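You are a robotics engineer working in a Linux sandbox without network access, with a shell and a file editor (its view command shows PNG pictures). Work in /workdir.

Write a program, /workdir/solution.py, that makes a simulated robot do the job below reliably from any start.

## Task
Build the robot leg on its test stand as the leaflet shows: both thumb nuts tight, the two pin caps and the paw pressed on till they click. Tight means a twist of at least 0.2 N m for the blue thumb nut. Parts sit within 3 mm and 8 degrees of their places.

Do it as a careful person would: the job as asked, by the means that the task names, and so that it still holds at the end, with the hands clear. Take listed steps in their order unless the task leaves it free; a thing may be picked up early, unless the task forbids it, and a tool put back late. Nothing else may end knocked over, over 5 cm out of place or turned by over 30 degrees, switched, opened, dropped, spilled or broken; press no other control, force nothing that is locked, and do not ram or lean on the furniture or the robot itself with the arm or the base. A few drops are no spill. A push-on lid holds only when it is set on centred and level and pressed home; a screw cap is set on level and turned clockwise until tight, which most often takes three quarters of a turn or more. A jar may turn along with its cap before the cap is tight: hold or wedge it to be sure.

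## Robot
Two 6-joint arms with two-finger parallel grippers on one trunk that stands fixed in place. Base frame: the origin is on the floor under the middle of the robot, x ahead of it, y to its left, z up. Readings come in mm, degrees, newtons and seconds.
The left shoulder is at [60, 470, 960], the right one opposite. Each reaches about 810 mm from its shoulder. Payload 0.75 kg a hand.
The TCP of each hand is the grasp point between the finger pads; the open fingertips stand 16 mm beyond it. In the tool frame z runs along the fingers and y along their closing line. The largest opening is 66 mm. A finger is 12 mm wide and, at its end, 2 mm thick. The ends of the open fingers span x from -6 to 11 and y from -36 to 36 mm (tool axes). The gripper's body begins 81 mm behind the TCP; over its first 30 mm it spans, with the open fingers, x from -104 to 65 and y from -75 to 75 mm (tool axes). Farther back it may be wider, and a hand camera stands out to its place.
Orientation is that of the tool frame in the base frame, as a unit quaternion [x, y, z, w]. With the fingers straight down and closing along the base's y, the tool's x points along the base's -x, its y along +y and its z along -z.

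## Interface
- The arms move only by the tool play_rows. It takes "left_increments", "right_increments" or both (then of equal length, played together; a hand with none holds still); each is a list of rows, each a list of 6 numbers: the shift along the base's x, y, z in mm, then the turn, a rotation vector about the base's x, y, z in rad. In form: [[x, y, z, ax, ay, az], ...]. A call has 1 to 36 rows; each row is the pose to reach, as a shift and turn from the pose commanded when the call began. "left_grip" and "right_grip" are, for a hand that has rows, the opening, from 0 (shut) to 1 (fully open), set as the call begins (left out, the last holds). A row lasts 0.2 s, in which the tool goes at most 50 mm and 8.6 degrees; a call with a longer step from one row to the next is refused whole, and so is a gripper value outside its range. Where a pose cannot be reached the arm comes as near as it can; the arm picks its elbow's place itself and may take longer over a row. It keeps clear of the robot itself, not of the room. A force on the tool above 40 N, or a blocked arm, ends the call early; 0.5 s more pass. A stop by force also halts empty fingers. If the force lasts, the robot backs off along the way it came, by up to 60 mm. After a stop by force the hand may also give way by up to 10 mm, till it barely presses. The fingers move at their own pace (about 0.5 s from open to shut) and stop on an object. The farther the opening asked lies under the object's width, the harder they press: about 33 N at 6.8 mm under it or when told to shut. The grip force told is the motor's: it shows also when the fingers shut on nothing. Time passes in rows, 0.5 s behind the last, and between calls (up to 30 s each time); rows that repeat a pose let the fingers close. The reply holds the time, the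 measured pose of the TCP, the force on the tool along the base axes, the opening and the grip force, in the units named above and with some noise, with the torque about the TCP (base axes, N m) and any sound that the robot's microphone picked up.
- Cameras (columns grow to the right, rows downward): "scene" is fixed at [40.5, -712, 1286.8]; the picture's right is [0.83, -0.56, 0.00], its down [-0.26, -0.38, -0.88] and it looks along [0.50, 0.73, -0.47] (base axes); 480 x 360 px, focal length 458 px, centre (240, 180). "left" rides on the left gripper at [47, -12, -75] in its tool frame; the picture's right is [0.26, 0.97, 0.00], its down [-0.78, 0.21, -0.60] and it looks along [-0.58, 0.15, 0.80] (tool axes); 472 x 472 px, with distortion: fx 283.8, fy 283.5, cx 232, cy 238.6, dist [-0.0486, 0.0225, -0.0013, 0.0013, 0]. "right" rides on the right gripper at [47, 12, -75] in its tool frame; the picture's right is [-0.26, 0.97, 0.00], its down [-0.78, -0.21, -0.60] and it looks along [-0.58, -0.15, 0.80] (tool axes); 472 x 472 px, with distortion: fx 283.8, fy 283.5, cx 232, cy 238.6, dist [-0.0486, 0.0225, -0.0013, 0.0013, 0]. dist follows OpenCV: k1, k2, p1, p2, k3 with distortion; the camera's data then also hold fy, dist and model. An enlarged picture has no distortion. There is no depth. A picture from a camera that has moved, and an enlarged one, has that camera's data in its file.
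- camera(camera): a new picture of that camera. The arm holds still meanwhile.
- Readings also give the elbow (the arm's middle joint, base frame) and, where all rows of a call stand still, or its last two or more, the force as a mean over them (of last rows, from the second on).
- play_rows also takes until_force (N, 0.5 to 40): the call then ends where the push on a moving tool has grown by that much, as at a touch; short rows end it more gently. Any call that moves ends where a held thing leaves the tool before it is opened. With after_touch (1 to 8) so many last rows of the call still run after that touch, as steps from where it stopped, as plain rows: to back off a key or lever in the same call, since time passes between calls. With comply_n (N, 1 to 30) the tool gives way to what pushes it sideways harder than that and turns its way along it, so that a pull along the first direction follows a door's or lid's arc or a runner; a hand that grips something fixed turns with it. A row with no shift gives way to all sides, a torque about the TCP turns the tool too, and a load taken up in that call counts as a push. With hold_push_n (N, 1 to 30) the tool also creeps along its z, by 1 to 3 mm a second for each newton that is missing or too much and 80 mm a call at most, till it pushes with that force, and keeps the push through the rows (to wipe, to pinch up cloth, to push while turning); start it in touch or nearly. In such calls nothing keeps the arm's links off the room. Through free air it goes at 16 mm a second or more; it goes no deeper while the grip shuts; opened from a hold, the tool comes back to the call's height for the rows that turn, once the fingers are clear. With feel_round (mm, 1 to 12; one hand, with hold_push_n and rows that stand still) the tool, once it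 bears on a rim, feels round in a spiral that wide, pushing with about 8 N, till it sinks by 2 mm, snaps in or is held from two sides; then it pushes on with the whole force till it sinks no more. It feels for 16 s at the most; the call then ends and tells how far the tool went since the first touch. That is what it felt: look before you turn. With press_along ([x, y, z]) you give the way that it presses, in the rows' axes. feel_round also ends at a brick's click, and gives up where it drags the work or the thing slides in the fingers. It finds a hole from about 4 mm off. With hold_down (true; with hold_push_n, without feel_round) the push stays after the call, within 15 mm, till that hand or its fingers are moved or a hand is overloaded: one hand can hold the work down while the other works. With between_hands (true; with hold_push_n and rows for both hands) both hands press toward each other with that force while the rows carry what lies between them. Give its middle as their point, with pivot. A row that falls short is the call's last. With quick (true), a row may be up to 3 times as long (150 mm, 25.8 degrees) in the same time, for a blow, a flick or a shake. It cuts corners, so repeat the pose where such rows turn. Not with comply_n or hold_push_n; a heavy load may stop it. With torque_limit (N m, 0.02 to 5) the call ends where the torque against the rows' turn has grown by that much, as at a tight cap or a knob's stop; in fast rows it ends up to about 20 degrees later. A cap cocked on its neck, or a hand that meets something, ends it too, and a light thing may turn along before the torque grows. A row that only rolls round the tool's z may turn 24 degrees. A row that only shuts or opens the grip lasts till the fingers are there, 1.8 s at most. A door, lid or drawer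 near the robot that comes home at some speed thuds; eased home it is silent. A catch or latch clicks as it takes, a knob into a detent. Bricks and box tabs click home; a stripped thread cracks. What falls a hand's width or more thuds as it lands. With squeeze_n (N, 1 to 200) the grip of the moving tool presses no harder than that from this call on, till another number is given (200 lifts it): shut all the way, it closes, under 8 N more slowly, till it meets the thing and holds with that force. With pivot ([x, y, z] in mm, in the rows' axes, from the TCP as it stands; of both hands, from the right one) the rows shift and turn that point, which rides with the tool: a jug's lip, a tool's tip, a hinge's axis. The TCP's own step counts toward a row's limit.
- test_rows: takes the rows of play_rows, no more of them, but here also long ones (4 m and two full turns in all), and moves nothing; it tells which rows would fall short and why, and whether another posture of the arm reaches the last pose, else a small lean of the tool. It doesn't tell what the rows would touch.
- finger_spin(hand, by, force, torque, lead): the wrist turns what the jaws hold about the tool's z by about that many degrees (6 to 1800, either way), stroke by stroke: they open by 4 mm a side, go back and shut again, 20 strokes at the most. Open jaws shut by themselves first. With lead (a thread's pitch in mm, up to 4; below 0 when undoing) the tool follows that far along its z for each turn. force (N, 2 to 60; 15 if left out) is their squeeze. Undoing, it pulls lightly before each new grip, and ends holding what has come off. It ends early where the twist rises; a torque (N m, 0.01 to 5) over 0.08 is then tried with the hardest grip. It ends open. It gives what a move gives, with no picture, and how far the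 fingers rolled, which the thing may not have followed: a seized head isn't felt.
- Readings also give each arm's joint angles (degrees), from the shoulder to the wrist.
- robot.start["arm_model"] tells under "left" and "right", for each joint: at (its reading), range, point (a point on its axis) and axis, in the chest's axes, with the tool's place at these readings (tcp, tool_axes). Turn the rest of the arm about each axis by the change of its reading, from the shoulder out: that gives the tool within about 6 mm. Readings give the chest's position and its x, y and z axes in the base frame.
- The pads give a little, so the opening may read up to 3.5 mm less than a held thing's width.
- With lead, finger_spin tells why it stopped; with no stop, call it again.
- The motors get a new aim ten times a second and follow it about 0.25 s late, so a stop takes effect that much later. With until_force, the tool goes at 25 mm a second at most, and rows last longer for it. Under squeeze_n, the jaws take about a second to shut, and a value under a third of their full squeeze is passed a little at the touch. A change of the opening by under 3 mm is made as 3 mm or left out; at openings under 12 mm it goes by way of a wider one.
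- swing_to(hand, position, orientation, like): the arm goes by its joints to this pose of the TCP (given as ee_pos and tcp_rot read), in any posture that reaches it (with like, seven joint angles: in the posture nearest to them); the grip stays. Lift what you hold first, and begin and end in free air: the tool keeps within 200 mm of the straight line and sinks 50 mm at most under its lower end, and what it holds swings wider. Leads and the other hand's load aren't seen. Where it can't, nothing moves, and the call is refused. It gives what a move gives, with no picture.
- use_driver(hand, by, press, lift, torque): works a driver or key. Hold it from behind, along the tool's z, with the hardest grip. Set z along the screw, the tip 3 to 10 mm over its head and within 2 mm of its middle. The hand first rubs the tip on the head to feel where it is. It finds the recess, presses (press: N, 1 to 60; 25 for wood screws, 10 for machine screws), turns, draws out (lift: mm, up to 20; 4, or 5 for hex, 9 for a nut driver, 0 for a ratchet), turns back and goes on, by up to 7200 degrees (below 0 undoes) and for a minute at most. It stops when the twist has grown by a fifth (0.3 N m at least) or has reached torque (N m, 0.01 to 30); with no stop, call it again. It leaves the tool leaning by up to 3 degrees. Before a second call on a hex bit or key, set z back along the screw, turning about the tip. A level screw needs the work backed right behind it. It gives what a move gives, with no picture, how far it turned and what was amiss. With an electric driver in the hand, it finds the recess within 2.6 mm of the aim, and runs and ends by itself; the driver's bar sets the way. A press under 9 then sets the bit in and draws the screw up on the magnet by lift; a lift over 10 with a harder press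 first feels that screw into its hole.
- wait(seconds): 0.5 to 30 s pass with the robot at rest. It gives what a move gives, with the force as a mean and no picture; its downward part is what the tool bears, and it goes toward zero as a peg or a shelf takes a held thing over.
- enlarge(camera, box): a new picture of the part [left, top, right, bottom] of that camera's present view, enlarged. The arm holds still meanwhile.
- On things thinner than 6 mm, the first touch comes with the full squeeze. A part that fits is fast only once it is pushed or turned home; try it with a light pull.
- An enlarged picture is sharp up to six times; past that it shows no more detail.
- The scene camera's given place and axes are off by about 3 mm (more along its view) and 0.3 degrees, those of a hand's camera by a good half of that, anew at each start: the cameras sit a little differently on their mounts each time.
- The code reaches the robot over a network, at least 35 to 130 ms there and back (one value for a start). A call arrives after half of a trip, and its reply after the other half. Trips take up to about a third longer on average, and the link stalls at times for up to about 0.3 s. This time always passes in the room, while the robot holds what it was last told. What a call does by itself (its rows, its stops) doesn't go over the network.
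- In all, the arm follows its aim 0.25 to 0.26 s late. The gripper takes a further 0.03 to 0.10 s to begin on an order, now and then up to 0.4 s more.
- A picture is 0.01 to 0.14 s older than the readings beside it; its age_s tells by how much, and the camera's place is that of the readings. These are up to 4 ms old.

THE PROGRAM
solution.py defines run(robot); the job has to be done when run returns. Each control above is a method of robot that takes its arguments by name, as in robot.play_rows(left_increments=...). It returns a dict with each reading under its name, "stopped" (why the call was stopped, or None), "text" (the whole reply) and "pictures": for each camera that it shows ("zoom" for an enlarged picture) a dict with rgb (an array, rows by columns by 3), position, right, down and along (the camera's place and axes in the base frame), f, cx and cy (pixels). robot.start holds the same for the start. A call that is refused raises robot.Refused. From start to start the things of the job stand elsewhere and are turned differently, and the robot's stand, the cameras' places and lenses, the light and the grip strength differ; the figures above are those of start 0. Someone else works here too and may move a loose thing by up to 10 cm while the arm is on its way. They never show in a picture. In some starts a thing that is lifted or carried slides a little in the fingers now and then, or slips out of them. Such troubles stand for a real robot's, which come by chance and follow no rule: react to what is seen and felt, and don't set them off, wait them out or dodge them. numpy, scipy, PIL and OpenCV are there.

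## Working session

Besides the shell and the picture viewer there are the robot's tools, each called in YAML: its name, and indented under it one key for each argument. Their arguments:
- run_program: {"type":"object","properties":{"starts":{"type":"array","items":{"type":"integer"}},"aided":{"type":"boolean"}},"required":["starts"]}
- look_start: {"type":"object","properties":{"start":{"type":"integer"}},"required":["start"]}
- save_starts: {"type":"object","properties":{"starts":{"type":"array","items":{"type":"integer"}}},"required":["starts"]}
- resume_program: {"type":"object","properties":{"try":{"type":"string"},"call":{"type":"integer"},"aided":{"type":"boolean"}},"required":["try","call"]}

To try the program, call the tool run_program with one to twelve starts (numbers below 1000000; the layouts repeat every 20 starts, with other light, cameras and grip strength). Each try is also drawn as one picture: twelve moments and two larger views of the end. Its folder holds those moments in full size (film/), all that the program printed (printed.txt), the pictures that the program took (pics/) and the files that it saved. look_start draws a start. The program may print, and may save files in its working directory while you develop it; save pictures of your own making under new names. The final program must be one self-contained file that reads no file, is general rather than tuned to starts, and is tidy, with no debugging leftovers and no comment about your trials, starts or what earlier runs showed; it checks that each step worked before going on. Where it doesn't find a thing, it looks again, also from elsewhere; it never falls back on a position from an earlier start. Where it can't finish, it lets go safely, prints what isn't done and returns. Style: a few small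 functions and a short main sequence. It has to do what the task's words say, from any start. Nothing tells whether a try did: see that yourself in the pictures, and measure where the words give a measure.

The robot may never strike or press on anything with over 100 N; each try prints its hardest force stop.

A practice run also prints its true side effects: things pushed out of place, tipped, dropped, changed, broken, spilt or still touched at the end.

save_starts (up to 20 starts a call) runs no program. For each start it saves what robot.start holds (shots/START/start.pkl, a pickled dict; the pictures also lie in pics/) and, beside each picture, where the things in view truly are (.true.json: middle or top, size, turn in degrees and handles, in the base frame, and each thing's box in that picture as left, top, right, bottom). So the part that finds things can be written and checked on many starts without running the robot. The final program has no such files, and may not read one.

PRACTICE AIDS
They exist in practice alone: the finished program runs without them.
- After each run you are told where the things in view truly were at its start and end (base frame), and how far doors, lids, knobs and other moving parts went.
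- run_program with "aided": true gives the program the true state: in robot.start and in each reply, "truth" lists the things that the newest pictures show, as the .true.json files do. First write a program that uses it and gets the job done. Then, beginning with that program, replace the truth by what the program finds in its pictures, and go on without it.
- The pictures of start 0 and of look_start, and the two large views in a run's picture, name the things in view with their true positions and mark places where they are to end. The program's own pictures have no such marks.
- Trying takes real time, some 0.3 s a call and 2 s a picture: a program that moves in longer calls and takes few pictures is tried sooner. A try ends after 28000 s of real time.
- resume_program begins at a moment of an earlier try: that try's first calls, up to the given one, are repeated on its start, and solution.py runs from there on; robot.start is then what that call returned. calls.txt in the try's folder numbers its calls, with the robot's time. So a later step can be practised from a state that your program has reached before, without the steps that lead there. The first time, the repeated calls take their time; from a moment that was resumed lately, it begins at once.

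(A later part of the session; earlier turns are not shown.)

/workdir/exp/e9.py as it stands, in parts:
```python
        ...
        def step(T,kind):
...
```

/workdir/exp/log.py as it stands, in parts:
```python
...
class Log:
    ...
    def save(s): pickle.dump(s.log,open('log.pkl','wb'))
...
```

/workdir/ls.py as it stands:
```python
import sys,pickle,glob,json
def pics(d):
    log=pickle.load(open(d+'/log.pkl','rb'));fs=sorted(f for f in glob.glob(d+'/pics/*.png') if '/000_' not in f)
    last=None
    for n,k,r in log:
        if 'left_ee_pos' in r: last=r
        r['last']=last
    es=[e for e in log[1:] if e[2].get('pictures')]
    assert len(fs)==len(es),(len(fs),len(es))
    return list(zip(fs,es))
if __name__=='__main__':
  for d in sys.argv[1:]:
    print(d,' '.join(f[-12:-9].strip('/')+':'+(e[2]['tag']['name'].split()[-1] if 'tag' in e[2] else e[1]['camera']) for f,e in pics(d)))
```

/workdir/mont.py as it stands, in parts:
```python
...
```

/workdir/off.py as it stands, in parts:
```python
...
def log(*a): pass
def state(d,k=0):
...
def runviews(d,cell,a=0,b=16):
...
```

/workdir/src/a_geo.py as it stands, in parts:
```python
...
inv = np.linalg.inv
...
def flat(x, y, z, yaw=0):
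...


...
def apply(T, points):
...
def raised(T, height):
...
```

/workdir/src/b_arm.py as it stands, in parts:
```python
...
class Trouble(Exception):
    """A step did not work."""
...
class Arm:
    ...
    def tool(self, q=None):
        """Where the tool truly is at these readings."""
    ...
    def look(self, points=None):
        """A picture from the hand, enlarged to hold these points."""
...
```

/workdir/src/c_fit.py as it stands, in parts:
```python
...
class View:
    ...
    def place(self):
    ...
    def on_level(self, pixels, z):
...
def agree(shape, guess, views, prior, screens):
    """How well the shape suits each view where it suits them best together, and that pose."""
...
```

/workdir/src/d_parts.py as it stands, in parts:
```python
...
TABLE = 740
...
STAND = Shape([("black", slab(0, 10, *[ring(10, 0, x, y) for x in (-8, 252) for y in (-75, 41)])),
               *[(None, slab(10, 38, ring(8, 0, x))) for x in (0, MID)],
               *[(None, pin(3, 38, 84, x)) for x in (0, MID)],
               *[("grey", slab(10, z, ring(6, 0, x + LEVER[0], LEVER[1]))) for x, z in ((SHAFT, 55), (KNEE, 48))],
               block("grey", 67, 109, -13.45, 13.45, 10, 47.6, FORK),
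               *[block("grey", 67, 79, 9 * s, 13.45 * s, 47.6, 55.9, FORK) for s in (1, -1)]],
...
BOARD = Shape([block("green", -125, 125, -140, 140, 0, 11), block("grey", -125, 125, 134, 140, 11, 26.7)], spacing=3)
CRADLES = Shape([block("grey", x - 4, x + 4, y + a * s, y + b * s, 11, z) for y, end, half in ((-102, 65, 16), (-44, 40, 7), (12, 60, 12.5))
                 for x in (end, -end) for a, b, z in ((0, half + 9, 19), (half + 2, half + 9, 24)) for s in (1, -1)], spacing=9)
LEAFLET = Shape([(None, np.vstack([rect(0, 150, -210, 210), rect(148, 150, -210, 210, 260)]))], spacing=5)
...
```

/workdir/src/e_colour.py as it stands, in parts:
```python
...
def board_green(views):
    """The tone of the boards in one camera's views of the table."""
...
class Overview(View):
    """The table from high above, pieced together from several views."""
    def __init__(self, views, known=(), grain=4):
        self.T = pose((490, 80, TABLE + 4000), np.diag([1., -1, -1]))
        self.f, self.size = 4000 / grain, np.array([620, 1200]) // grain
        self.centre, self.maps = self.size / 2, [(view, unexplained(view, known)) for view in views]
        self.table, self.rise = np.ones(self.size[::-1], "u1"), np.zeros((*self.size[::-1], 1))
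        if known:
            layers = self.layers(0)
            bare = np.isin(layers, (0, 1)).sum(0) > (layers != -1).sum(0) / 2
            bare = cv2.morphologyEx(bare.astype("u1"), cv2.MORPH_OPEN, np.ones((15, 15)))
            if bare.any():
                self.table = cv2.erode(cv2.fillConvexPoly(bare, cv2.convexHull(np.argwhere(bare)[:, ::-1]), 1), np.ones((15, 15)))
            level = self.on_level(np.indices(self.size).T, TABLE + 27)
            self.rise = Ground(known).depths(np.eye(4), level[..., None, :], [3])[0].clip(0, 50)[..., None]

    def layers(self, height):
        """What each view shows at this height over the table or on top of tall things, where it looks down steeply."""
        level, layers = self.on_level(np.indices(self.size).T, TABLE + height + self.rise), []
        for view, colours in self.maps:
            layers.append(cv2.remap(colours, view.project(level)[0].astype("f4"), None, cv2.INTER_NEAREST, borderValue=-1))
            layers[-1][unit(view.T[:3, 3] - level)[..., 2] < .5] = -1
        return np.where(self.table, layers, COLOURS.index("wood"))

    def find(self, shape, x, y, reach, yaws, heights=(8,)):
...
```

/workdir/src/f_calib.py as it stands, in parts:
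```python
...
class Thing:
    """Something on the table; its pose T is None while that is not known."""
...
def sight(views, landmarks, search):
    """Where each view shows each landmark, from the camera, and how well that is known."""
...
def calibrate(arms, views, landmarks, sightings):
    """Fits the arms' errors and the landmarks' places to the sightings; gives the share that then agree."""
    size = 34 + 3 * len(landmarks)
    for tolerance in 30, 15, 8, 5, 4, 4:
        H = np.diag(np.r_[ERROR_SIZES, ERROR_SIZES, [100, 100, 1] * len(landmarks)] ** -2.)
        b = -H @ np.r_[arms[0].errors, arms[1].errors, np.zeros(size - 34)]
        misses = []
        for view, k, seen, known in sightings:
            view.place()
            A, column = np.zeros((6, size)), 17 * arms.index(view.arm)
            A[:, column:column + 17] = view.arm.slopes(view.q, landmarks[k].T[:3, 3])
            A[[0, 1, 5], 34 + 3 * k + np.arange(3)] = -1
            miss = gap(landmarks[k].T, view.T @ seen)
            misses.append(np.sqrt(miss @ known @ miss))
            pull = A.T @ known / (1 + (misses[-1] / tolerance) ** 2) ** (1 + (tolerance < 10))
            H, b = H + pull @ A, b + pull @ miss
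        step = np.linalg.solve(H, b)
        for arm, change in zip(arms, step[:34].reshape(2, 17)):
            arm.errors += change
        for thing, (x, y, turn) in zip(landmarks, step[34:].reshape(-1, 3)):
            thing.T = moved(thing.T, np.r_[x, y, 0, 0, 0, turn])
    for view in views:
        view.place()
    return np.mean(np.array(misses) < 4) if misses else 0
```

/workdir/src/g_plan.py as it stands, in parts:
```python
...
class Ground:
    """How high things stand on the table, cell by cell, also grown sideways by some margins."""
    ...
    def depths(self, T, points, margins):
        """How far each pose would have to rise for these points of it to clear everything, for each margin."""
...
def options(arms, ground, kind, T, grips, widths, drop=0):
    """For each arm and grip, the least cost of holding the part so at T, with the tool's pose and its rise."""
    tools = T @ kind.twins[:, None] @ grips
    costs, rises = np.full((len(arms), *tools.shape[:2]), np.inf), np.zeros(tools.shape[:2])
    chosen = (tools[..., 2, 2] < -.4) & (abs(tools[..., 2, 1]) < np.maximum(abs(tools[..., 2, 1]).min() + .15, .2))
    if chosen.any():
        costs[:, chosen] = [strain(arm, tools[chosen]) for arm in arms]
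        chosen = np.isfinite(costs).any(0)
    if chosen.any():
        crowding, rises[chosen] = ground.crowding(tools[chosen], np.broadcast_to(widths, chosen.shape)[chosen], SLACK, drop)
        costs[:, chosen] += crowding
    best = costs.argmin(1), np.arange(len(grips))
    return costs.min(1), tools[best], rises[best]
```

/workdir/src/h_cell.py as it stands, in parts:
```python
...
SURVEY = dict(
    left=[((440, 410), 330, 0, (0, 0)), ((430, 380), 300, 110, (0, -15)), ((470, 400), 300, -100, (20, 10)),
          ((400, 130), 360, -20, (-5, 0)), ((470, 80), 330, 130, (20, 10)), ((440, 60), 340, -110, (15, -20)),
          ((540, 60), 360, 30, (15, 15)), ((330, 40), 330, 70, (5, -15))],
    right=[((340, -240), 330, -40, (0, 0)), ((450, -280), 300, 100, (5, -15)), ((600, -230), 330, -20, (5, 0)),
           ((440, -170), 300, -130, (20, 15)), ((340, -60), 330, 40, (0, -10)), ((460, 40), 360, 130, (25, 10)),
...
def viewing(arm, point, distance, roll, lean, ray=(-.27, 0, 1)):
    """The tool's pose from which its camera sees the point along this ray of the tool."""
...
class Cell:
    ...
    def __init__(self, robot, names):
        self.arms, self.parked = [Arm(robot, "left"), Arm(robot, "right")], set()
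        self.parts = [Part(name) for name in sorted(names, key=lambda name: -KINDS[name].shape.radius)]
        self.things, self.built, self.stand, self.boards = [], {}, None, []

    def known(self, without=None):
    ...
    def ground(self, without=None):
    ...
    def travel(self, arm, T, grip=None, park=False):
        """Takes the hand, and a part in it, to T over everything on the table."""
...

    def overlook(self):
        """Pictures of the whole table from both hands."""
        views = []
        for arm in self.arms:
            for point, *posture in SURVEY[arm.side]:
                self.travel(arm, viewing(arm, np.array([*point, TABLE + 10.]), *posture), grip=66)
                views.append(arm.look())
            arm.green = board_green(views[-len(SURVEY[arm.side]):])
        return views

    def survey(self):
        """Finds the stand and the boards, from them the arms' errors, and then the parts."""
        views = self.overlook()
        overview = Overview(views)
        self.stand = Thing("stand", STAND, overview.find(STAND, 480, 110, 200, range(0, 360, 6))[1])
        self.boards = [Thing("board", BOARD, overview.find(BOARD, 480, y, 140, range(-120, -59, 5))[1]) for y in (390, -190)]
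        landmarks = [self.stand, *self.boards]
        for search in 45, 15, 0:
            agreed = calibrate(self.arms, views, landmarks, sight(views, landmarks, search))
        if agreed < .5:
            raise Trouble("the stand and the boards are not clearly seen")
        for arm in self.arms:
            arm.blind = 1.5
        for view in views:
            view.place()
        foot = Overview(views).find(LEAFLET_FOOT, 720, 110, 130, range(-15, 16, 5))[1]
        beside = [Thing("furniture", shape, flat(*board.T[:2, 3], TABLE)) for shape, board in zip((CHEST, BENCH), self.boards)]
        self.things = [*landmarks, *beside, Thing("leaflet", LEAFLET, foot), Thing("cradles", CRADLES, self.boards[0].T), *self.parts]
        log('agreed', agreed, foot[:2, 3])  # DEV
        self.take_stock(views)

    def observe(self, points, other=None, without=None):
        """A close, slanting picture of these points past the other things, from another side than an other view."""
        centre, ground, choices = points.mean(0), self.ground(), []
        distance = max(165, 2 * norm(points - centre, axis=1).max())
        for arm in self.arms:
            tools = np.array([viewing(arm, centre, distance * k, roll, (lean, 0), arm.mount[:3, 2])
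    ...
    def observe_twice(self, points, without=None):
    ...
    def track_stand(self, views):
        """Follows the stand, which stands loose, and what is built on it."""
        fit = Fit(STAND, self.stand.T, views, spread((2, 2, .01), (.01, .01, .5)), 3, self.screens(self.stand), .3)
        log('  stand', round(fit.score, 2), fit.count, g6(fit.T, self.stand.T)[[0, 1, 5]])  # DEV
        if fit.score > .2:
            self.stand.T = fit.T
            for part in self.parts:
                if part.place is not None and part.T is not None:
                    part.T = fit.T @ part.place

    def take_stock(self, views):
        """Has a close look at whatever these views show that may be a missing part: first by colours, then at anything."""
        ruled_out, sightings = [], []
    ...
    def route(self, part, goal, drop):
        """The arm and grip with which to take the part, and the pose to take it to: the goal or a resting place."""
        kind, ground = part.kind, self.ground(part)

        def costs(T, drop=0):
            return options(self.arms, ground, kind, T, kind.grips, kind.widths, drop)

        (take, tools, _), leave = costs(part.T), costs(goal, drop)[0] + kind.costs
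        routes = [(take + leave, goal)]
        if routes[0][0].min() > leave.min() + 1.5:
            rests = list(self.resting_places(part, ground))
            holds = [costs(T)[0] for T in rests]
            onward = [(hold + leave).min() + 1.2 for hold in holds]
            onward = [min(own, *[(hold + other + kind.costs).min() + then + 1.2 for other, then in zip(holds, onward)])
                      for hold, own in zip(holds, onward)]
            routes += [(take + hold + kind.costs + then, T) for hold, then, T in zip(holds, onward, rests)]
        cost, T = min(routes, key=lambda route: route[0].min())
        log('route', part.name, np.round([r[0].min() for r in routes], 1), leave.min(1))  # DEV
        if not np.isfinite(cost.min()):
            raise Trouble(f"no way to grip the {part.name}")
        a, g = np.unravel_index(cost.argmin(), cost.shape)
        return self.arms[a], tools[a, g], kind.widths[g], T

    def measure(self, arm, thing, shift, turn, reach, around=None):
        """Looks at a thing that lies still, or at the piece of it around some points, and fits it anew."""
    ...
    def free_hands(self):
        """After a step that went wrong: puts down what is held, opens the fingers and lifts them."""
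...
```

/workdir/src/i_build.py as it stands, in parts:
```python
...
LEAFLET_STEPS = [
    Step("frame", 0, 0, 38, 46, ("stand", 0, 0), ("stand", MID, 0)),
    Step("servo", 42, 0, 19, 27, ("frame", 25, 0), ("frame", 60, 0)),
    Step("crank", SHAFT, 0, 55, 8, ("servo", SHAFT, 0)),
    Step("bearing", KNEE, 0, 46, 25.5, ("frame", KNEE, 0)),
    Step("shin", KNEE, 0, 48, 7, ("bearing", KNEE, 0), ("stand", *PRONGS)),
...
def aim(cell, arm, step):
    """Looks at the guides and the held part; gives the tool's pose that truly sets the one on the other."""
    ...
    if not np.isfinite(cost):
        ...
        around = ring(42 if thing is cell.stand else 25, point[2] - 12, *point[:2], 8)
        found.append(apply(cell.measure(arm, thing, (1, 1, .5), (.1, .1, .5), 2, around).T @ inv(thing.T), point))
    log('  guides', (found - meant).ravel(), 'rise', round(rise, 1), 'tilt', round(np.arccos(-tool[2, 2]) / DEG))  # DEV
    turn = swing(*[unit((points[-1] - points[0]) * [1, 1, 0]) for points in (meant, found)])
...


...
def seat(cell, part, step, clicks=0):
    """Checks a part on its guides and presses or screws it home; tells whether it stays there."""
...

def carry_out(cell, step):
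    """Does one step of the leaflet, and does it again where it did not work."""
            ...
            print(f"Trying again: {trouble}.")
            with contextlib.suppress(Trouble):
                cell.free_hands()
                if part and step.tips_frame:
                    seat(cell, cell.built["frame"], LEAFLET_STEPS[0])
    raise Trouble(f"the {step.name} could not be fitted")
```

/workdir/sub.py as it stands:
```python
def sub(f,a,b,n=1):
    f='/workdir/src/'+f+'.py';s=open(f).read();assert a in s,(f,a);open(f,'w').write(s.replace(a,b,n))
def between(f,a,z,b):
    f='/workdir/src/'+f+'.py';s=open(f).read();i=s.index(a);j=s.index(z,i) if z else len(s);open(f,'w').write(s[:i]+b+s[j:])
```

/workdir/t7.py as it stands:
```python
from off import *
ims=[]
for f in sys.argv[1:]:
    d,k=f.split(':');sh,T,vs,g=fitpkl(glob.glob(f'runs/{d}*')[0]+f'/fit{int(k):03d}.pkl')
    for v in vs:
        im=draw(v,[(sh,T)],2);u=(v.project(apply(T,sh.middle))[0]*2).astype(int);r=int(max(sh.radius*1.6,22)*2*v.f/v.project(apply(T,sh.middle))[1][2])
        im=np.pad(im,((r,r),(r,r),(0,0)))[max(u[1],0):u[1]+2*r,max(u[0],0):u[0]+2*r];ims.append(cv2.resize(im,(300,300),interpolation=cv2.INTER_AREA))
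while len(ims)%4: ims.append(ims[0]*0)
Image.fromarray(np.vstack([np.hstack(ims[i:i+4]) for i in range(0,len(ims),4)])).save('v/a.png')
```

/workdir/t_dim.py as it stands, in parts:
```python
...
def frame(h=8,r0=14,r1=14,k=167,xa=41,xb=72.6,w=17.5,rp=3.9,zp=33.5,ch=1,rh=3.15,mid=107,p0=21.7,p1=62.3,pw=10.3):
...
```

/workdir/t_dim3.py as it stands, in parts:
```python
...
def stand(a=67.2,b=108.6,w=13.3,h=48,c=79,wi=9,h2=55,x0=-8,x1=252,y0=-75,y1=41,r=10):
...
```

View /workdir/v/a.png

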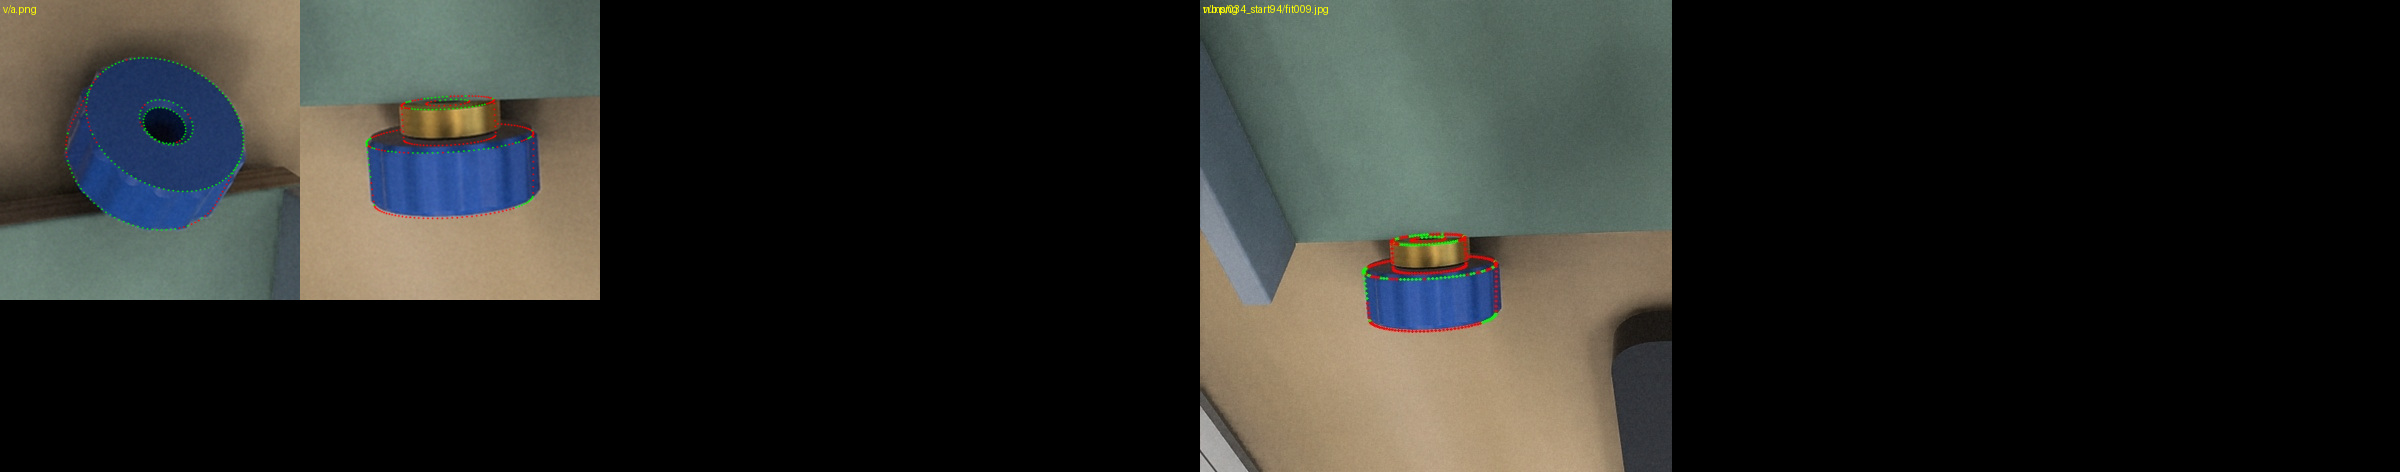

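```bash
cd /workdir; cat > e.py <<'E'
from sub import *
sub('g_plan','''    chosen = (tools[..., 2, 2] < -.4) & (abs(tools[..., 2, 1]) < np.maximum(abs(tools[..., 2, 1]).min() + .15, .2))
''','''    slant = abs(tools[..., 2, 1]) - abs(tools[..., 2, 1]).min()
    chosen = (tools[..., 2, 2] < -.4) & (slant < .45)
''')
sub('g_plan','costs[:, chosen] += crowding\n','costs[:, chosen] += crowding + 10 * slant[chosen] ** 2\n')
sub('h_cell','''        (take, tools, _), leave = costs(part.T), costs(goal, drop)[0] + kind.costs
''','''        sunk = max(ground.depths(part.T, part.shape.corners, [-3])[0], 0)
        (take, tools, rises), leave = costs(raised(part.T, sunk), 1.5), costs(goal, drop)[0] + kind.costs
        take += rises
''')
sub('h_cell','return self.arms[a], tools[a, g], kind.widths[g], T','return self.arms[a], raised(tools[a, g], rises[a, g] - sunk), kind.widths[g], T')
sub('f_calib','gives the share that then agree."""','gives for each how many then agree."""')
sub('f_calib','    return np.mean(np.array(misses) < 4) if misses else 0','    return np.bincount([k for (_, k, *_), miss in zip(sightings, misses) if miss < 4], minlength=len(landmarks))')
between('e_colour','        self.table, self.rise = np.ones','    def layers','''        self.table, self.rise = np.ones(self.size[::-1], "u1"), 0
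        layers, margin = self.layers(0), np.ones((28 // grain + 1,) * 2)
        bare = np.isin(layers, (0, 1)).sum(0) > (layers != -1).sum(0) / 2
        bare = cv2.morphologyEx(bare.astype("u1"), cv2.MORPH_OPEN, margin)
        if bare.any():
            self.table = cv2.erode(cv2.fillConvexPoly(bare, cv2.convexHull(np.argwhere(bare)[:, ::-1]), 1), margin)
        level = self.on_level(np.indices(self.size).T, TABLE + 27)
        self.rise = Ground(known).depths(np.eye(4), level[..., None, :], [3])[0].clip(0, 50)[..., None]

''')
between('h_cell','    def overlook(self):','        foot = Overview','''    def overlook(self):
        """Pictures of the whole table from both hands, each time from somewhat other sides."""
        views, turn = [], next(self.sides)
        for arm in self.arms:
            for point, distance, roll, lean in SURVEY[arm.side]:
                self.travel(arm, viewing(arm, np.array([*point, TABLE + 10.]), distance, roll + turn, lean), grip=66)
                views.append(arm.look())
            arm.green = board_green(views[-len(SURVEY[arm.side]):])
        return views

    def landmarks(self):
        """Finds the boards and the stand between them, and from them the arms' errors; gives the views."""
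        for _ in range(3):
            views = self.overlook()
            overview = Overview(views)
            for board, y in zip(self.boards, (390, -190)):
                board.T = overview.find(BOARD, 480, y, 140, range(-120, -59, 5))[1]
            self.stand.T = overview.find(STAND, *(self.boards[0].T + self.boards[1].T)[:2, 3] / 2, 130, range(0, 360, 6))[1]
            things = [self.stand, *self.boards]
            for search in 45, 15, 0:
                agreed = calibrate(self.arms, views, things, sight(views, things, search))
            log('agreed', agreed)  # DEV
            if agreed.min() >= 3:
                return views
        raise Trouble("the stand and the boards are not clearly seen")

    def survey(self):
        """Finds all that is on the table."""
        views = self.landmarks()
        for arm in self.arms:
            arm.blind = 1.5
        for view in views:
            view.place()
        for part in self.parts:
            part.T = None if part.place is None else self.stand.T @ part.place
''')
sub('h_cell','self.things = [*landmarks, *beside, Thing("leaflet", LEAFLET, foot), Thing("cradles", CRADLES, self.boards[0].T), *self.parts]\n        log(\'agreed\', agreed, foot[:2, 3])  # DEV\n',
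 'beside += [Thing("leaflet", LEAFLET, foot), Thing("cradles", CRADLES, self.boards[0].T)]\n        self.things = [self.stand, *self.boards, *beside, *self.parts]\n')
sub('h_cell','''        self.things, self.built, self.stand, self.boards = [], {}, None, []
''','''        self.stand, self.boards = Thing("stand", STAND), [Thing("board", BOARD), Thing("board", BOARD)]
        self.things, self.built, self.sides = [], {}, itertools.cycle((0, 20, -20))
''')
sub('h_cell','and what is built on it."""','and what is built on it; tells whether it was seen."""')
sub('h_cell','''                    part.T = fit.T @ part.place

''','''                    part.T = fit.T @ part.place
        return fit.score > .2

''')
sub('i_build','''        found.append(apply(cell.measure(arm, thing, (1, 1, .5), (.1, .1, .5), 2, around).T @ inv(thing.T), point))
''','''        fit = cell.measure(arm, thing, (1, 1, .5), (.1, .1, .5), 2, around)
        if fit.count > 40 and fit.score < .22:
            raise Trouble(f"the {thing.name} is not where it was")
        found.append(apply(fit.T @ inv(thing.T), point))
''')
sub('i_build','''            with contextlib.suppress(Trouble):
                cell.free_hands()
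                if part and step.tips_frame:
                    seat(cell, cell.built["frame"], LEAFLET_STEPS[0])
''','''            with contextlib.suppress(Trouble):
                recover(cell, step if part else None)
''')
sub('i_build','def carry_out(cell, step):','''def recover(cell, step):
    """Empties the hands and, if a step got as far as the stand, makes sure of the stand and the frame."""
    cell.free_hands()
    if step and not cell.track_stand(cell.observe_twice(apply(cell.stand.T, STAND.corners))):
        cell.survey()
    if step and step.tips_frame:
        seat(cell, cell.built["frame"], LEAFLET_STEPS[0])


def carry_out(cell, step):''')
E
python e.py; sed -i 's/p=\[p for p in c.parts if p.name==.nut. and p.place is None\]\[0\];g=.*/p=[p for p in c.parts if p.name=="nut" and p.place is None][0]/' t9.py; cat > t9.py <<'E'
from off import *
import off
off.log=print
for d,k in (('034_start94',13),('034_start82',3)):
    c=state('runs/'+d,k);s=LEAFLET_STEPS[k];p=[p for p in c.parts if p.name==s.name and p.place is None][0]
    if k==3: p.T=p.last=flat(348.1,-10.1,738.9)
    t=time.time();arm,tool,w,T=c.route(p,c.stand.T@s.place,6);print(arm.side,tool[:3,1:].T,T[:3,2:].T,time.time()-t)
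c=state('runs/034_start93');V=runviews('runs/034_start93',c)
for a in c.arms: a.errors*=0
for v in V: v.place()
c.overlook=lambda:V;c.landmarks();print(apply(c.stand.T,STAND.middle))
E
python t9.py | ./sq 200; grep -h -B2 -A1 "measure shin 0.0 " runs/03[1-4]*/out.txt | head -4 | ./sq
```

```text
route nut [5 inf 4 4 4.1 5.2 4.2 4.4 4 4.8 4.1 4.6 4.1 4.5] [.1 .63]
right [[.96 -.16 .21]
 [.26 .56 -.79]
 [612.97 -112.49 762.72]] [[0 1 0]
 [354 -12.45 752.7]] .35386180877685547
route bearing [.7] [.59 1.56]
left [[.87 -.5 0]
 [0 -0 -1]
 [346.6 -12.7 757.4]] [[-0 0 1]
 [511.53 97.89 786]] .24832653999328613
agreed [10 8 9]
[541.88 35.87 782]
#54 in hand rod .61 /.77 92 [-0 -0 -.1 -.2 0 -0] 12.8
#55 measure crank .52 235 [-.3 -.4 .4 0 -0 -1.2]
#56 measure shin 0 0 [0 0 0 0 0 0]
 guides [-0 -1 .4 0 -0 0] rise 0 tilt 0
```

```bash
cd /workdir; ./mk full
```

```text
(no output)
```

run_program:
  starts: [82,93,94,89,92,97]
  aided: true

```text
start 82: the program ran to its end; ended at 2078 s after 859 calls; force stops 0; side effects: none; picture: runs/035_start82/film.png
truly, at the start (base frame, mm): leg test stand middle [469.0, 106.0, 782.0], turned -42.0 degrees; dark thigh frame middle [406.0, 434.0, 776.0], turned -97.0 degrees; purple knee servo middle [375.0, -156.0, 773.0], turned 159.0 degrees; orange crank middle [478.0, -230.0, 761.0], turned -8.0 degrees; small knee bearing middle [557.0, -130.0, 754.0], turned 56.0 degrees; small knee bearing middle [470.0, -72.0, 754.0], turned -118.0 degrees; pale shin middle [594.0, 409.0, 765.0], turned -57.0 degrees; orange link rod middle [464.0, 427.0, 762.0], turned -97.0 degrees; aluminium spacer middle [351.0, -201.0, 750.0], turned -53.0 degrees; aluminium spacer middle [376.0, -238.0, 761.0], turned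 100.0 degrees; white thigh cover middle [519.0, 421.0, 762.0], turned -97.0 degrees; white pin cap middle [504.0, -163.0, 756.0], turned 49.0 degrees; white pin cap middle [341.0, -293.0, 745.0], turned -89.0 degrees; blue thumb nut middle [660.0, -115.0, 747.0], turned -135.0 degrees; blue thumb nut middle [571.0, -258.0, 758.0], turned -85.0 degrees; black rubber paw middle [422.0, -327.0, 756.0], turned -143.0 degrees
truly, at the end (base frame, mm): leg test stand middle [469.0, 106.0, 782.0], turned -42.0 degrees; dark thigh frame middle [451.0, 145.0, 795.0], turned -42.0 degrees; purple knee servo middle [420.0, 173.0, 781.0], turned -42.0 degrees; orange crank middle [432.0, 178.0, 805.0], turned -41.0 degrees; small knee bearing middle [513.0, 89.0, 800.0], turned -113.0 degrees; pale shin middle [525.0, 51.0, 802.0], turned -42.0 degrees; orange link rod middle [479.0, 155.0, 806.0], turned -42.0 degrees; aluminium spacer middle [389.0, 201.0, 796.0], turned 13.0 degrees; aluminium spacer middle [469.0, 129.0, 796.0], turned 19.0 degrees; white thigh cover middle [451.0, 145.0, 809.0], turned -42.0 degrees; white pin cap middle [436.0, 193.0, 815.0], turned -149.0 degrees; white pin cap middle [522.0, 116.0, 815.0], turned 79.0 degrees; blue thumb nut middle [571.0, -258.0, 758.0], turned -85.0 degrees; black rubber paw middle [422.0, -327.0, 756.0], turned -143.0 degrees; leg frame board middle [507.0, 422.0, 753.0], turned -97.0 degrees
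Trying again: no way to grip the nut.
Trying again: no way to grip the nut.
Trying again: no way to grip the nut.
Trying again: no way to grip the nut.
Trying again: no way to grip the nut.
Trying again: no way to grip the nut.
GIVE UP 12 the nut could not be fitted

start 93: the program ran to its end; ended at 1787 s after 794 calls; force stops 0; side effects: none; picture: runs/035_start93/film.png
truly, at the start (base frame, mm): leg test stand middle [545.0, 35.0, 782.0], turned -168.0 degrees; dark thigh frame middle [448.0, 350.0, 776.0], turned -95.0 degrees; purple knee servo middle [511.0, -253.0, 773.0], turned 34.0 degrees; orange crank middle [395.0, -278.0, 756.0], turned -116.0 degrees; small knee bearing middle [590.0, -212.0, 754.0], turned 174.0 degrees; small knee bearing middle [471.0, -121.0, 754.0], turned -96.0 degrees; pale shin middle [636.0, 330.0, 765.0], turned -55.0 degrees; orange link rod middle [505.0, 344.0, 762.0], turned -95.0 degrees; aluminium spacer middle [574.0, -129.0, 761.0], turned 84.0 degrees; aluminium spacer middle [572.0, -257.0, 761.0], turned 151.0 degrees; white thigh cover middle [561.0, 340.0, 762.0], turned -95.0 degrees; white pin cap middle [386.0, -154.0, 745.0], turned 158.0 degrees; white pin cap middle [622.0, -384.0, 745.0], turned 96.0 degrees; blue thumb nut middle [653.0, -201.0, 758.0], turned 78.0 degrees; blue thumb nut middle [640.0, -245.0, 758.0], turned -90.0 degrees; black rubber paw middle [517.0, -366.0, 760.0], turned -101.0 degrees
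truly, at the end (base frame, mm): leg test stand middle [545.0, 35.0, 782.0], turned -168.0 degrees; dark thigh frame middle [400.0, 145.0, 762.0], turned -120.0 degrees; purple knee servo middle [511.0, -253.0, 773.0], turned 34.0 degrees; orange crank middle [395.0, -278.0, 756.0], turned -116.0 degrees; small knee bearing middle [590.0, -212.0, 754.0], turned 174.0 degrees; small knee bearing middle [471.0, -121.0, 754.0], turned -96.0 degrees; pale shin middle [637.0, 330.0, 765.0], turned -55.0 degrees; orange link rod middle [506.0, 344.0, 762.0], turned -95.0 degrees; aluminium spacer middle [574.0, -129.0, 761.0], turned 84.0 degrees; aluminium spacer middle [572.0, -257.0, 761.0], turned 151.0 degrees; white thigh cover middle [561.0, 340.0, 762.0], turned -95.0 degrees; white pin cap middle [386.0, -154.0, 745.0], turned 158.0 degrees; white pin cap middle [622.0, -384.0, 745.0], turned 96.0 degrees; blue thumb nut middle [653.0, -201.0, 758.0], turned 78.0 degrees; blue thumb nut middle [640.0, -245.0, 758.0], turned -90.0 degrees; black rubber paw middle [517.0, -366.0, 760.0], turned -101.0 degrees
Trying again: the frame does not come to lie right.
Trying again: the frame does not come to lie right.
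Trying again: the frame does not come to lie right.
Trying again: the frame does not come to lie right.
Trying again: the frame does not come to lie right.
Trying again: the frame does not come to lie right.
GIVE UP 0 the frame could not be fitted

start 94: the program ran to its end; ended at 3463 s after 1310 calls; force stops 0; side effects: none; picture: runs/035_start94/film.png
truly, at the start (base frame, mm): leg test stand middle [515.0, 50.0, 782.0], turned -90.0 degrees; dark thigh frame middle [397.0, 338.0, 776.0], turned -89.0 degrees; purple knee servo middle [379.0, -82.0, 762.0], turned 28.0 degrees; orange crank middle [366.0, -281.0, 761.0], turned -173.0 degrees; small knee bearing middle [518.0, -249.0, 754.0], turned 2.0 degrees; small knee bearing middle [413.0, -132.0, 754.0], turned -90.0 degrees; pale shin middle [586.0, 337.0, 765.0], turned -49.0 degrees; orange link rod middle [455.0, 338.0, 762.0], turned -89.0 degrees; aluminium spacer middle [377.0, -133.0, 761.0], turned 122.0 degrees; aluminium spacer middle [553.0, -251.0, 761.0], turned 178.0 degrees; white thigh cover middle [511.0, 339.0, 762.0], turned -89.0 degrees; white pin cap middle [354.0, -229.0, 745.0], turned 155.0 degrees; white pin cap middle [614.0, -384.0, 745.0], turned 25.0 degrees; blue thumb nut middle [614.0, -111.0, 751.0], turned -66.0 degrees; blue thumb nut middle [593.0, -320.0, 758.0], turned -174.0 degrees; black rubber paw middle [401.0, -338.0, 760.0], turned -150.0 degrees
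truly, at the end (base frame, mm): leg test stand middle [515.0, 50.0, 782.0], turned -90.0 degrees; dark thigh frame middle [532.0, 89.0, 795.0], turned -90.0 degrees; purple knee servo middle [532.0, 130.0, 781.0], turned -89.0 degrees; small knee bearing middle [532.0, 5.0, 800.0], turned -180.0 degrees; pale shin middle [510.0, -30.0, 802.0], turned -90.0 degrees; orange link rod middle [557.0, 74.0, 806.0], turned 90.0 degrees; aluminium spacer middle [532.0, 172.0, 796.0], turned 141.0 degrees; aluminium spacer middle [532.0, 65.0, 796.0], turned 100.0 degrees; white thigh cover middle [532.0, 89.0, 809.0], turned -90.0 degrees; white pin cap middle [557.0, 132.0, 815.0], turned -141.0 degrees; white pin cap middle [557.0, 16.0, 815.0], turned -93.0 degrees; blue thumb nut middle [532.0, 65.0, 819.0], turned -54.0 degrees; blue thumb nut middle [532.0, 172.0, 819.0], turned -107.0 degrees; black rubber paw middle [467.0, -72.0, 812.0], turned -100.0 degrees; leg frame board middle [499.0, 338.0, 753.0], turned -89.0 degrees
Trying again: the nut is no longer where it was.

start 89: the program ran to its end; ended at 1653 s after 570 calls; force stops 0; side effects: none; picture: runs/035_start89/film.png
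truly, at the start (base frame, mm): leg test stand middle [437.0, 16.0, 782.0], turned -1.0 degrees; dark thigh frame middle [350.0, 388.0, 776.0], turned -99.0 degrees; purple knee servo middle [410.0, -179.0, 773.0], turned -81.0 degrees; orange crank middle [328.0, -279.0, 761.0], turned 85.0 degrees; small knee bearing middle [470.0, -280.0, 754.0], turned 135.0 degrees; small knee bearing middle [302.0, -231.0, 743.0], turned -28.0 degrees; pale shin middle [537.0, 356.0, 765.0], turned -59.0 degrees; orange link rod middle [407.0, 379.0, 762.0], turned -99.0 degrees; aluminium spacer middle [513.0, -237.0, 761.0], turned -101.0 degrees; aluminium spacer middle [506.0, -276.0, 761.0], turned -87.0 degrees; white thigh cover middle [462.0, 370.0, 762.0], turned -99.0 degrees; white pin cap middle [408.0, -86.0, 745.0], turned -31.0 degrees; white pin cap middle [513.0, -383.0, 745.0], turned 124.0 degrees; blue thumb nut middle [538.0, -132.0, 758.0], turned 112.0 degrees; blue thumb nut middle [522.0, -334.0, 758.0], turned 32.0 degrees; black rubber paw middle [345.0, -340.0, 760.0], turned -153.0 degrees
truly, at the end (base frame, mm): leg test stand middle [437.0, 16.0, 782.0], turned -1.0 degrees; dark thigh frame middle [399.0, 34.0, 795.0], turned -1.0 degrees; purple knee servo middle [358.0, 35.0, 781.0], turned -1.0 degrees; orange crank middle [363.0, 46.0, 805.0], turned -1.0 degrees; small knee bearing middle [483.0, 33.0, 800.0], turned -136.0 degrees; pale shin middle [516.0, 11.0, 802.0], turned -1.0 degrees; orange link rod middle [414.0, 60.0, 806.0], turned -1.0 degrees; aluminium spacer middle [513.0, -237.0, 761.0], turned -101.0 degrees; aluminium spacer middle [506.0, -276.0, 761.0], turned -87.0 degrees; white thigh cover middle [462.0,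 370.0, 762.0], turned -99.0 degrees; white pin cap middle [408.0, -86.0, 745.0], turned -31.0 degrees; white pin cap middle [513.0, -383.0, 745.0], turned 124.0 degrees; blue thumb nut middle [538.0, -132.0, 758.0], turned 112.0 degrees; blue thumb nut middle [522.0, -334.0, 758.0], turned 32.0 degrees; black rubber paw middle [345.0, -340.0, 760.0], turned -153.0 degrees; leg frame board middle [450.0, 372.0, 753.0], turned -99.0 degrees
Trying again: no way to grip the cap.
Trying again: no way to grip the cap.
Trying again: no way to grip the cap.
Trying again: no way to grip the cap.
Trying again: no way to grip the cap.
Trying again: no way to grip the cap.
GIVE UP 7 the cap could not be fitted

start 92: the program ran to its end; ended at 2602 s after 1091 calls; force stops 0; side effects: none; picture: runs/035_start92/film.png
truly, at the start (base frame, mm): leg test stand middle [457.0, 69.0, 782.0], turned -22.0 degrees; dark thigh frame middle [354.0, 358.0, 776.0], turned -93.0 degrees; purple knee servo middle [334.0, -97.0, 762.0], turned -47.0 degrees; orange crank middle [304.0, -158.0, 758.0], turned 91.0 degrees; small knee bearing middle [372.0, -266.0, 754.0], turned -57.0 degrees; small knee bearing middle [426.0, -113.0, 749.0], turned -66.0 degrees; pale shin middle [543.0, 345.0, 765.0], turned -53.0 degrees; orange link rod middle [412.0, 354.0, 762.0], turned -93.0 degrees; aluminium spacer middle [299.0, -189.0, 747.0], turned -95.0 degrees; aluminium spacer middle [353.0, -305.0, 761.0], turned -63.0 degrees; white thigh cover middle [468.0, 352.0, 762.0], turned -93.0 degrees; white pin cap middle [508.0, -180.0, 756.0], turned -19.0 degrees; white pin cap middle [350.0, -367.0, 756.0], turned -130.0 degrees; blue thumb nut middle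 [570.0, -205.0, 758.0], turned 137.0 degrees; blue thumb nut middle [624.0, -262.0, 747.0], turned -151.0 degrees; black rubber paw middle [443.0, -383.0, 755.0], turned -31.0 degrees
truly, at the end (base frame, mm): leg test stand middle [457.0, 69.0, 782.0], turned -22.0 degrees; dark thigh frame middle [428.0, 99.0, 795.0], turned -23.0 degrees; purple knee servo middle [389.0, 115.0, 781.0], turned -22.0 degrees; orange crank middle [398.0, 124.0, 805.0], turned -20.0 degrees; small knee bearing middle [505.0, 67.0, 800.0], turned -42.0 degrees; pale shin middle [529.0, 34.0, 802.0], turned -21.0 degrees; orange link rod middle [449.0, 117.0, 806.0], turned 157.0 degrees; aluminium spacer middle [450.0, 90.0, 796.0], turned -28.0 degrees; aluminium spacer middle [351.0, 131.0, 796.0], turned 174.0 degrees; white thigh cover middle [426.0, 100.0, 823.0], turned 157.0 degrees; white pin cap middle [396.0, 139.0, 815.0], turned -39.0 degrees; white pin cap middle [502.0, 95.0, 815.0], turned 99.0 degrees; blue thumb nut middle [570.0, -205.0, 758.0], turned 137.0 degrees; blue thumb nut middle [624.0, -262.0, 747.0], turned -151.0 degrees; black rubber paw middle [443.0, -383.0, 755.0], turned -31.0 degrees; leg frame board middle [456.0, 352.0, 753.0], turned -93.0 degrees
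Trying again: the frame is not where it was.
Trying again: the bearing does not find its guides.
Trying again: the bearing is no longer where it was.
GIVE UP 11 the cover could not be fitted

start 97: the program ran to its end; ended at 3015 s after 1183 calls; force stops 0; side effects: none; picture: runs/035_start97/film.png
truly, at the start (base frame, mm): leg test stand middle [488.0, 167.0, 782.0], turned -3.0 degrees; dark thigh frame middle [399.0, 443.0, 776.0], turned -97.0 degrees; purple knee servo middle [341.0, -165.0, 762.0], turned 122.0 degrees; orange crank middle [431.0, -41.0, 761.0], turned 72.0 degrees; small knee bearing middle [518.0, -23.0, 754.0], turned -117.0 degrees; small knee bearing middle [509.0, -157.0, 754.0], turned 89.0 degrees; pale shin middle [587.0, 419.0, 765.0], turned -57.0 degrees; orange link rod middle [456.0, 436.0, 762.0], turned -97.0 degrees; aluminium spacer middle [414.0, 31.0, 750.0], turned 42.0 degrees; aluminium spacer middle [428.0, -104.0, 761.0], turned -119.0 degrees; white thigh cover middle [512.0, 430.0, 762.0], turned -97.0 degrees; white pin cap middle [350.0, -73.0, 745.0], turned 94.0 degrees; white pin cap middle [356.0, -233.0, 748.0], turned 91.0 degrees; blue thumb nut middle [676.0, -112.0, 747.0], turned 49.0 degrees; blue thumb nut middle [621.0, -259.0, 758.0], turned -77.0 degrees; black rubber paw middle [510.0, -280.0, 756.0], turned -7.0 degrees
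truly, at the end (base frame, mm): leg test stand middle [487.0, 167.0, 782.0], turned -3.0 degrees; dark thigh frame middle [449.0, 187.0, 795.0], turned -3.0 degrees; purple knee servo middle [408.0, 189.0, 781.0], turned -3.0 degrees; orange crank middle [414.0, 200.0, 805.0], turned -4.0 degrees; pale shin middle [567.0, 159.0, 802.0], turned -3.0 degrees; orange link rod middle [466.0, 212.0, 806.0], turned -3.0 degrees; aluminium spacer middle [366.0, 191.0, 796.0], turned 107.0 degrees; aluminium spacer middle [473.0, 185.0, 796.0], turned -13.0 degrees; white thigh cover middle [449.0, 186.0, 809.0], turned -3.0 degrees; white pin cap middle [408.0, 215.0, 815.0], turned -125.0 degrees; white pin cap middle [523.0, 208.0, 815.0], turned 20.0 degrees; blue thumb nut middle [473.0, 185.0, 819.0], turned 7.0 degrees; blue thumb nut middle [366.0, 190.0, 819.0], turned 127.0 degrees; black rubber paw middle [607.0, 114.0, 812.0], turned 151.0 degrees; leg frame board middle [500.0, 431.0, 753.0], turned -97.0 degrees
```

```bash
cd /workdir; ./rep 035 100
```

```text
== runs/035_start82 13 STATE 12 call 855 t 1377 cpu 350
5: poke left 10 [-.8 .9 -1.3 .2 .3 -.3]
12:TROUBLE no way to grip the nut
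12:GIVE UP 12 the nut could not be fitted
== runs/035_start89 8 STATE 7 call 567 t 1139 cpu 338
5: poke left 10 [.2 .8 -2.2 -.2 0 .4]
7:TROUBLE no way to grip the cap
7:GIVE UP 7 the cap could not be fitted
== runs/035_start92 12 STATE 11 call 865 t 1383 cpu 300
3:TROUBLE the frame is not where it was
3: poke left 0 [-1 .2 .4 0 -0 -0]
5:TROUBLE the bearing does not find its guides
5: poke left 0 [1.7 -1.2 .1 -.4 -.3 .1]
5:TROUBLE the bearing is no longer where it was
11:NOT SEATED
11:GIVE UP 11 the cover could not be fitted
== runs/035_start93 1 STATE 0 call 159 t 585 cpu 184
0:TROUBLE the frame does not come to lie right
0:GIVE UP 0 the frame could not be fitted
== runs/035_start94 16 STATE 15 call 1307 t 2254 cpu 422
5: poke left 30 [.7 -.5 .1 -0 -.3 -.2]
12: twist left 180 0 turned 2340 [.1, .07, -.23] 24.2
12: twist left 180 0 turned 180 [.07, .05, -.18] 24.5
13:TROUBLE the nut is no longer where it was
13: twist left 120 20 turned 2160 [-.17, -.02, -.35] 24.2
13: twist left 120 20 turned 0 [.06, .06, -.2] 24.5
15:DONE
== runs/035_start97 16 STATE 15 call 1180 t 1975 cpu 353
5: poke left 0 [.3 -.2 .9 0 -0 .3]
8: poke left 0 [-0 -.1 .7 .1 -.2 -.3]
12: twist left 180 0 turned 2160 [.03, .12, -.27] 24.4
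12: twist left 180 0 turned 0 [-.11, -.09, -.13] 24.4
13: twist left 180 0 turned 2160 [-.02, .07, -.19] 24.4
13: twist left 180 0 turned 0 [-.03, -.01, -.16] 24.4
15:DONE
```

```bash
cd /workdir; ./sh 035_start92 11 12 140 | ./sq 140 | head -24; ./sh 035_start93 0 1 140 | grep route | head -4 | ./sq 140;  ./sh 035_start82 12 13 | grep route | head -1 | ./sq; ./sh 035_start89 7 8 | grep route | head -1 | ./sq; grep -h "identify cap" runs/035_start89/out.txt | ./sq;  grep -h "identify nut" runs/035_start82/out.txt | ./sq
```

```text
STATE 11 call 865 t 1383 cpu 300
route cover [1] [1 inf]
#102 measure cover .72 314 [.1 -.2 .5 -0 0 -0]
 at grip left [.3 -.5 .2 -.1 -.1 -.1] tilt 0 [-20.5 0 15]
 shut 23.8 25 27.8 [0 -.5 -.2]
#103 in hand cover .55 /.79 266 [-.2 .2 .4 0 0 -.1] 23.8
#104 in hand cover .61 /.79 268 [-0 0 -.1 -0 0 .1] 23.8
#105 measure stand .59 141 [.3 -.3 0 -0 0 0]
#106 measure stand .6 20 [.1 -0 0 -0 -0 -0]
 guides [.4 -.3 0 .1 -.1 0] rise 2.9 tilt 0
 settled [.7 .7 21.6 .8 1 21.5] [5.1, -5.3, -1.7]
 r0.5 [.8 -.2 15.9 .8 -.1 16.5] [.6, .1, 3.3]
 r1 [.4 -.7 16.5 .5 -.6 16.2] [-5.6, 6.3, 1.8]
 r1.4 [-1.1 1.1 12.8 -1.3 .8 12.7] [.3, .5, 1.7]
 lower 3 [-.1 -.2 9.7 -.1 -.2 9.8] [1.8, -2.2, 13]
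 stand .43 668 [-0 -.3 .1]
#107 inspect cover .42 /.79 [-.4 .6 4.4 -1.7 0 18.8] [.2 -8.4 -.3] TRUE [-2 0 14]
NOT SEATED
route cover [1] [1 inf]
#108 measure cover .65 310 [1.2 .2 -1.4 -.3 -.5 -.1]
 at grip left [.2 -.2 -.5 .1 0 .1] tilt 9 [-20.5 -0 15]
 shut 23.9 25 27.8 [0 .1 -1.2]
#109 in hand cover .49 /.79 265 [.9 .4 1.3 0 -.5 .2] 23.9
#110 in hand cover .55 /.79 265 [.1 -0 0 0 -.1 -0] 23.9
route frame [inf 6.8 6.8 6.8 6.8 6.8 6.8 6.8 5.9 5.5 6.8 6.8 6.8] [inf .9]
route frame [inf 6.8 6.8 6.8 6.8 6.8 6.8 6.8 5.9 5.5 6.8 6.8 6.8] [inf .9]
route frame [inf 6.8 6.8 6.8 6.8 6.8 6.8 6.8 5.9 5.5 6.8 6.8 6.8] [inf .9]
route frame [inf 6.8 6.8 6.8 6.8 6.8 6.8 6.8 5.9 5.5 6.8 6.8 6.8] [inf .9]
route nut [inf inf] [0 1.6]
route cap [inf inf inf inf inf inf inf inf inf inf inf inf inf inf] [.3 .4]
#10 identify cap .73 [407.7 -83.6 744.7] 180
#11 identify cap .65 [514.7 -380.1 746.5] 0
#8 identify nut .58 [573 -249.6 759.4] 0
#15 identify nut .67 [660.3 -105.3 748.2] 0
```

```bash
cd /workdir; ./sh 035_start93 0 1 140 | head -16 | ./sq 140; grep "identify cover" runs/035_start92/out.txt | head -2; python t7.py 035_start92:2; python mont.py v/b.png 1 1 runs/035_start92/fit102.jpg; python - <<'E'
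from PIL import Image
a=Image.open('/workdir/v/a.png').crop((0,0,600,300)).resize((944,472));b=Image.open('/workdir/v/b.png');c=Image.new('RGB',(1416,472));c.paste(a,(0,0));c.paste(b,(944,0));c.save('/workdir/v/a.png')
E
```

```text
STATE 0 call 159 t 585 cpu 184
route frame [inf 6.8 6.8 6.8 6.8 6.8 6.8 6.8 5.9 5.5 6.8 6.8 6.8] [inf .9]
#16 measure frame .57 494 [.5 .3 -.1 .1 -0 0]
 at grip left [-.2 .6 .3 .1 -.1 .1] tilt 0 [-20.5 0 2.1]
 shut 34.1 35 31.7 [-.3 .6 .2]
#17 in hand frame .75 /.70 451 [1.5 -.4 .1 -.1 0 -.1] 34.1
 down [2.4 -1.5 7 -.3 -.5 0]
#18 identify frame .61 [396.9 145.9 762.4] 4
route frame [inf 6.8 6.8 6.8 6.8 6.8 6.8 6.8 5.9 5.5 6.8 6.8 6.8] [inf .9]
#19 measure frame .66 251 [.2 -.1 .1 -0 -0 .1]
 at grip left [-.3 .1 .3 .1 .1 .2] tilt 4 [-20.5 0 2.1]
 shut 34.1 35 31.8 [-.3 0 .1]
#20 in hand frame .73 /.61 450 [1.4 -.3 -.5 -.2 .2 .1] 34.1
 down [2.3 -1.8 7.2 -.5 -.4 .1]
#21 identify frame .61 [396.7 145.3 762.6] 4
route frame [inf 6.8 6.8 6.8 6.8 6.8 6.8 6.8 5.9 5.5 6.8 6.8 6.8] [inf .9]
#2 identify cover 0.79 [464.8 355.9 761.9] 0
```

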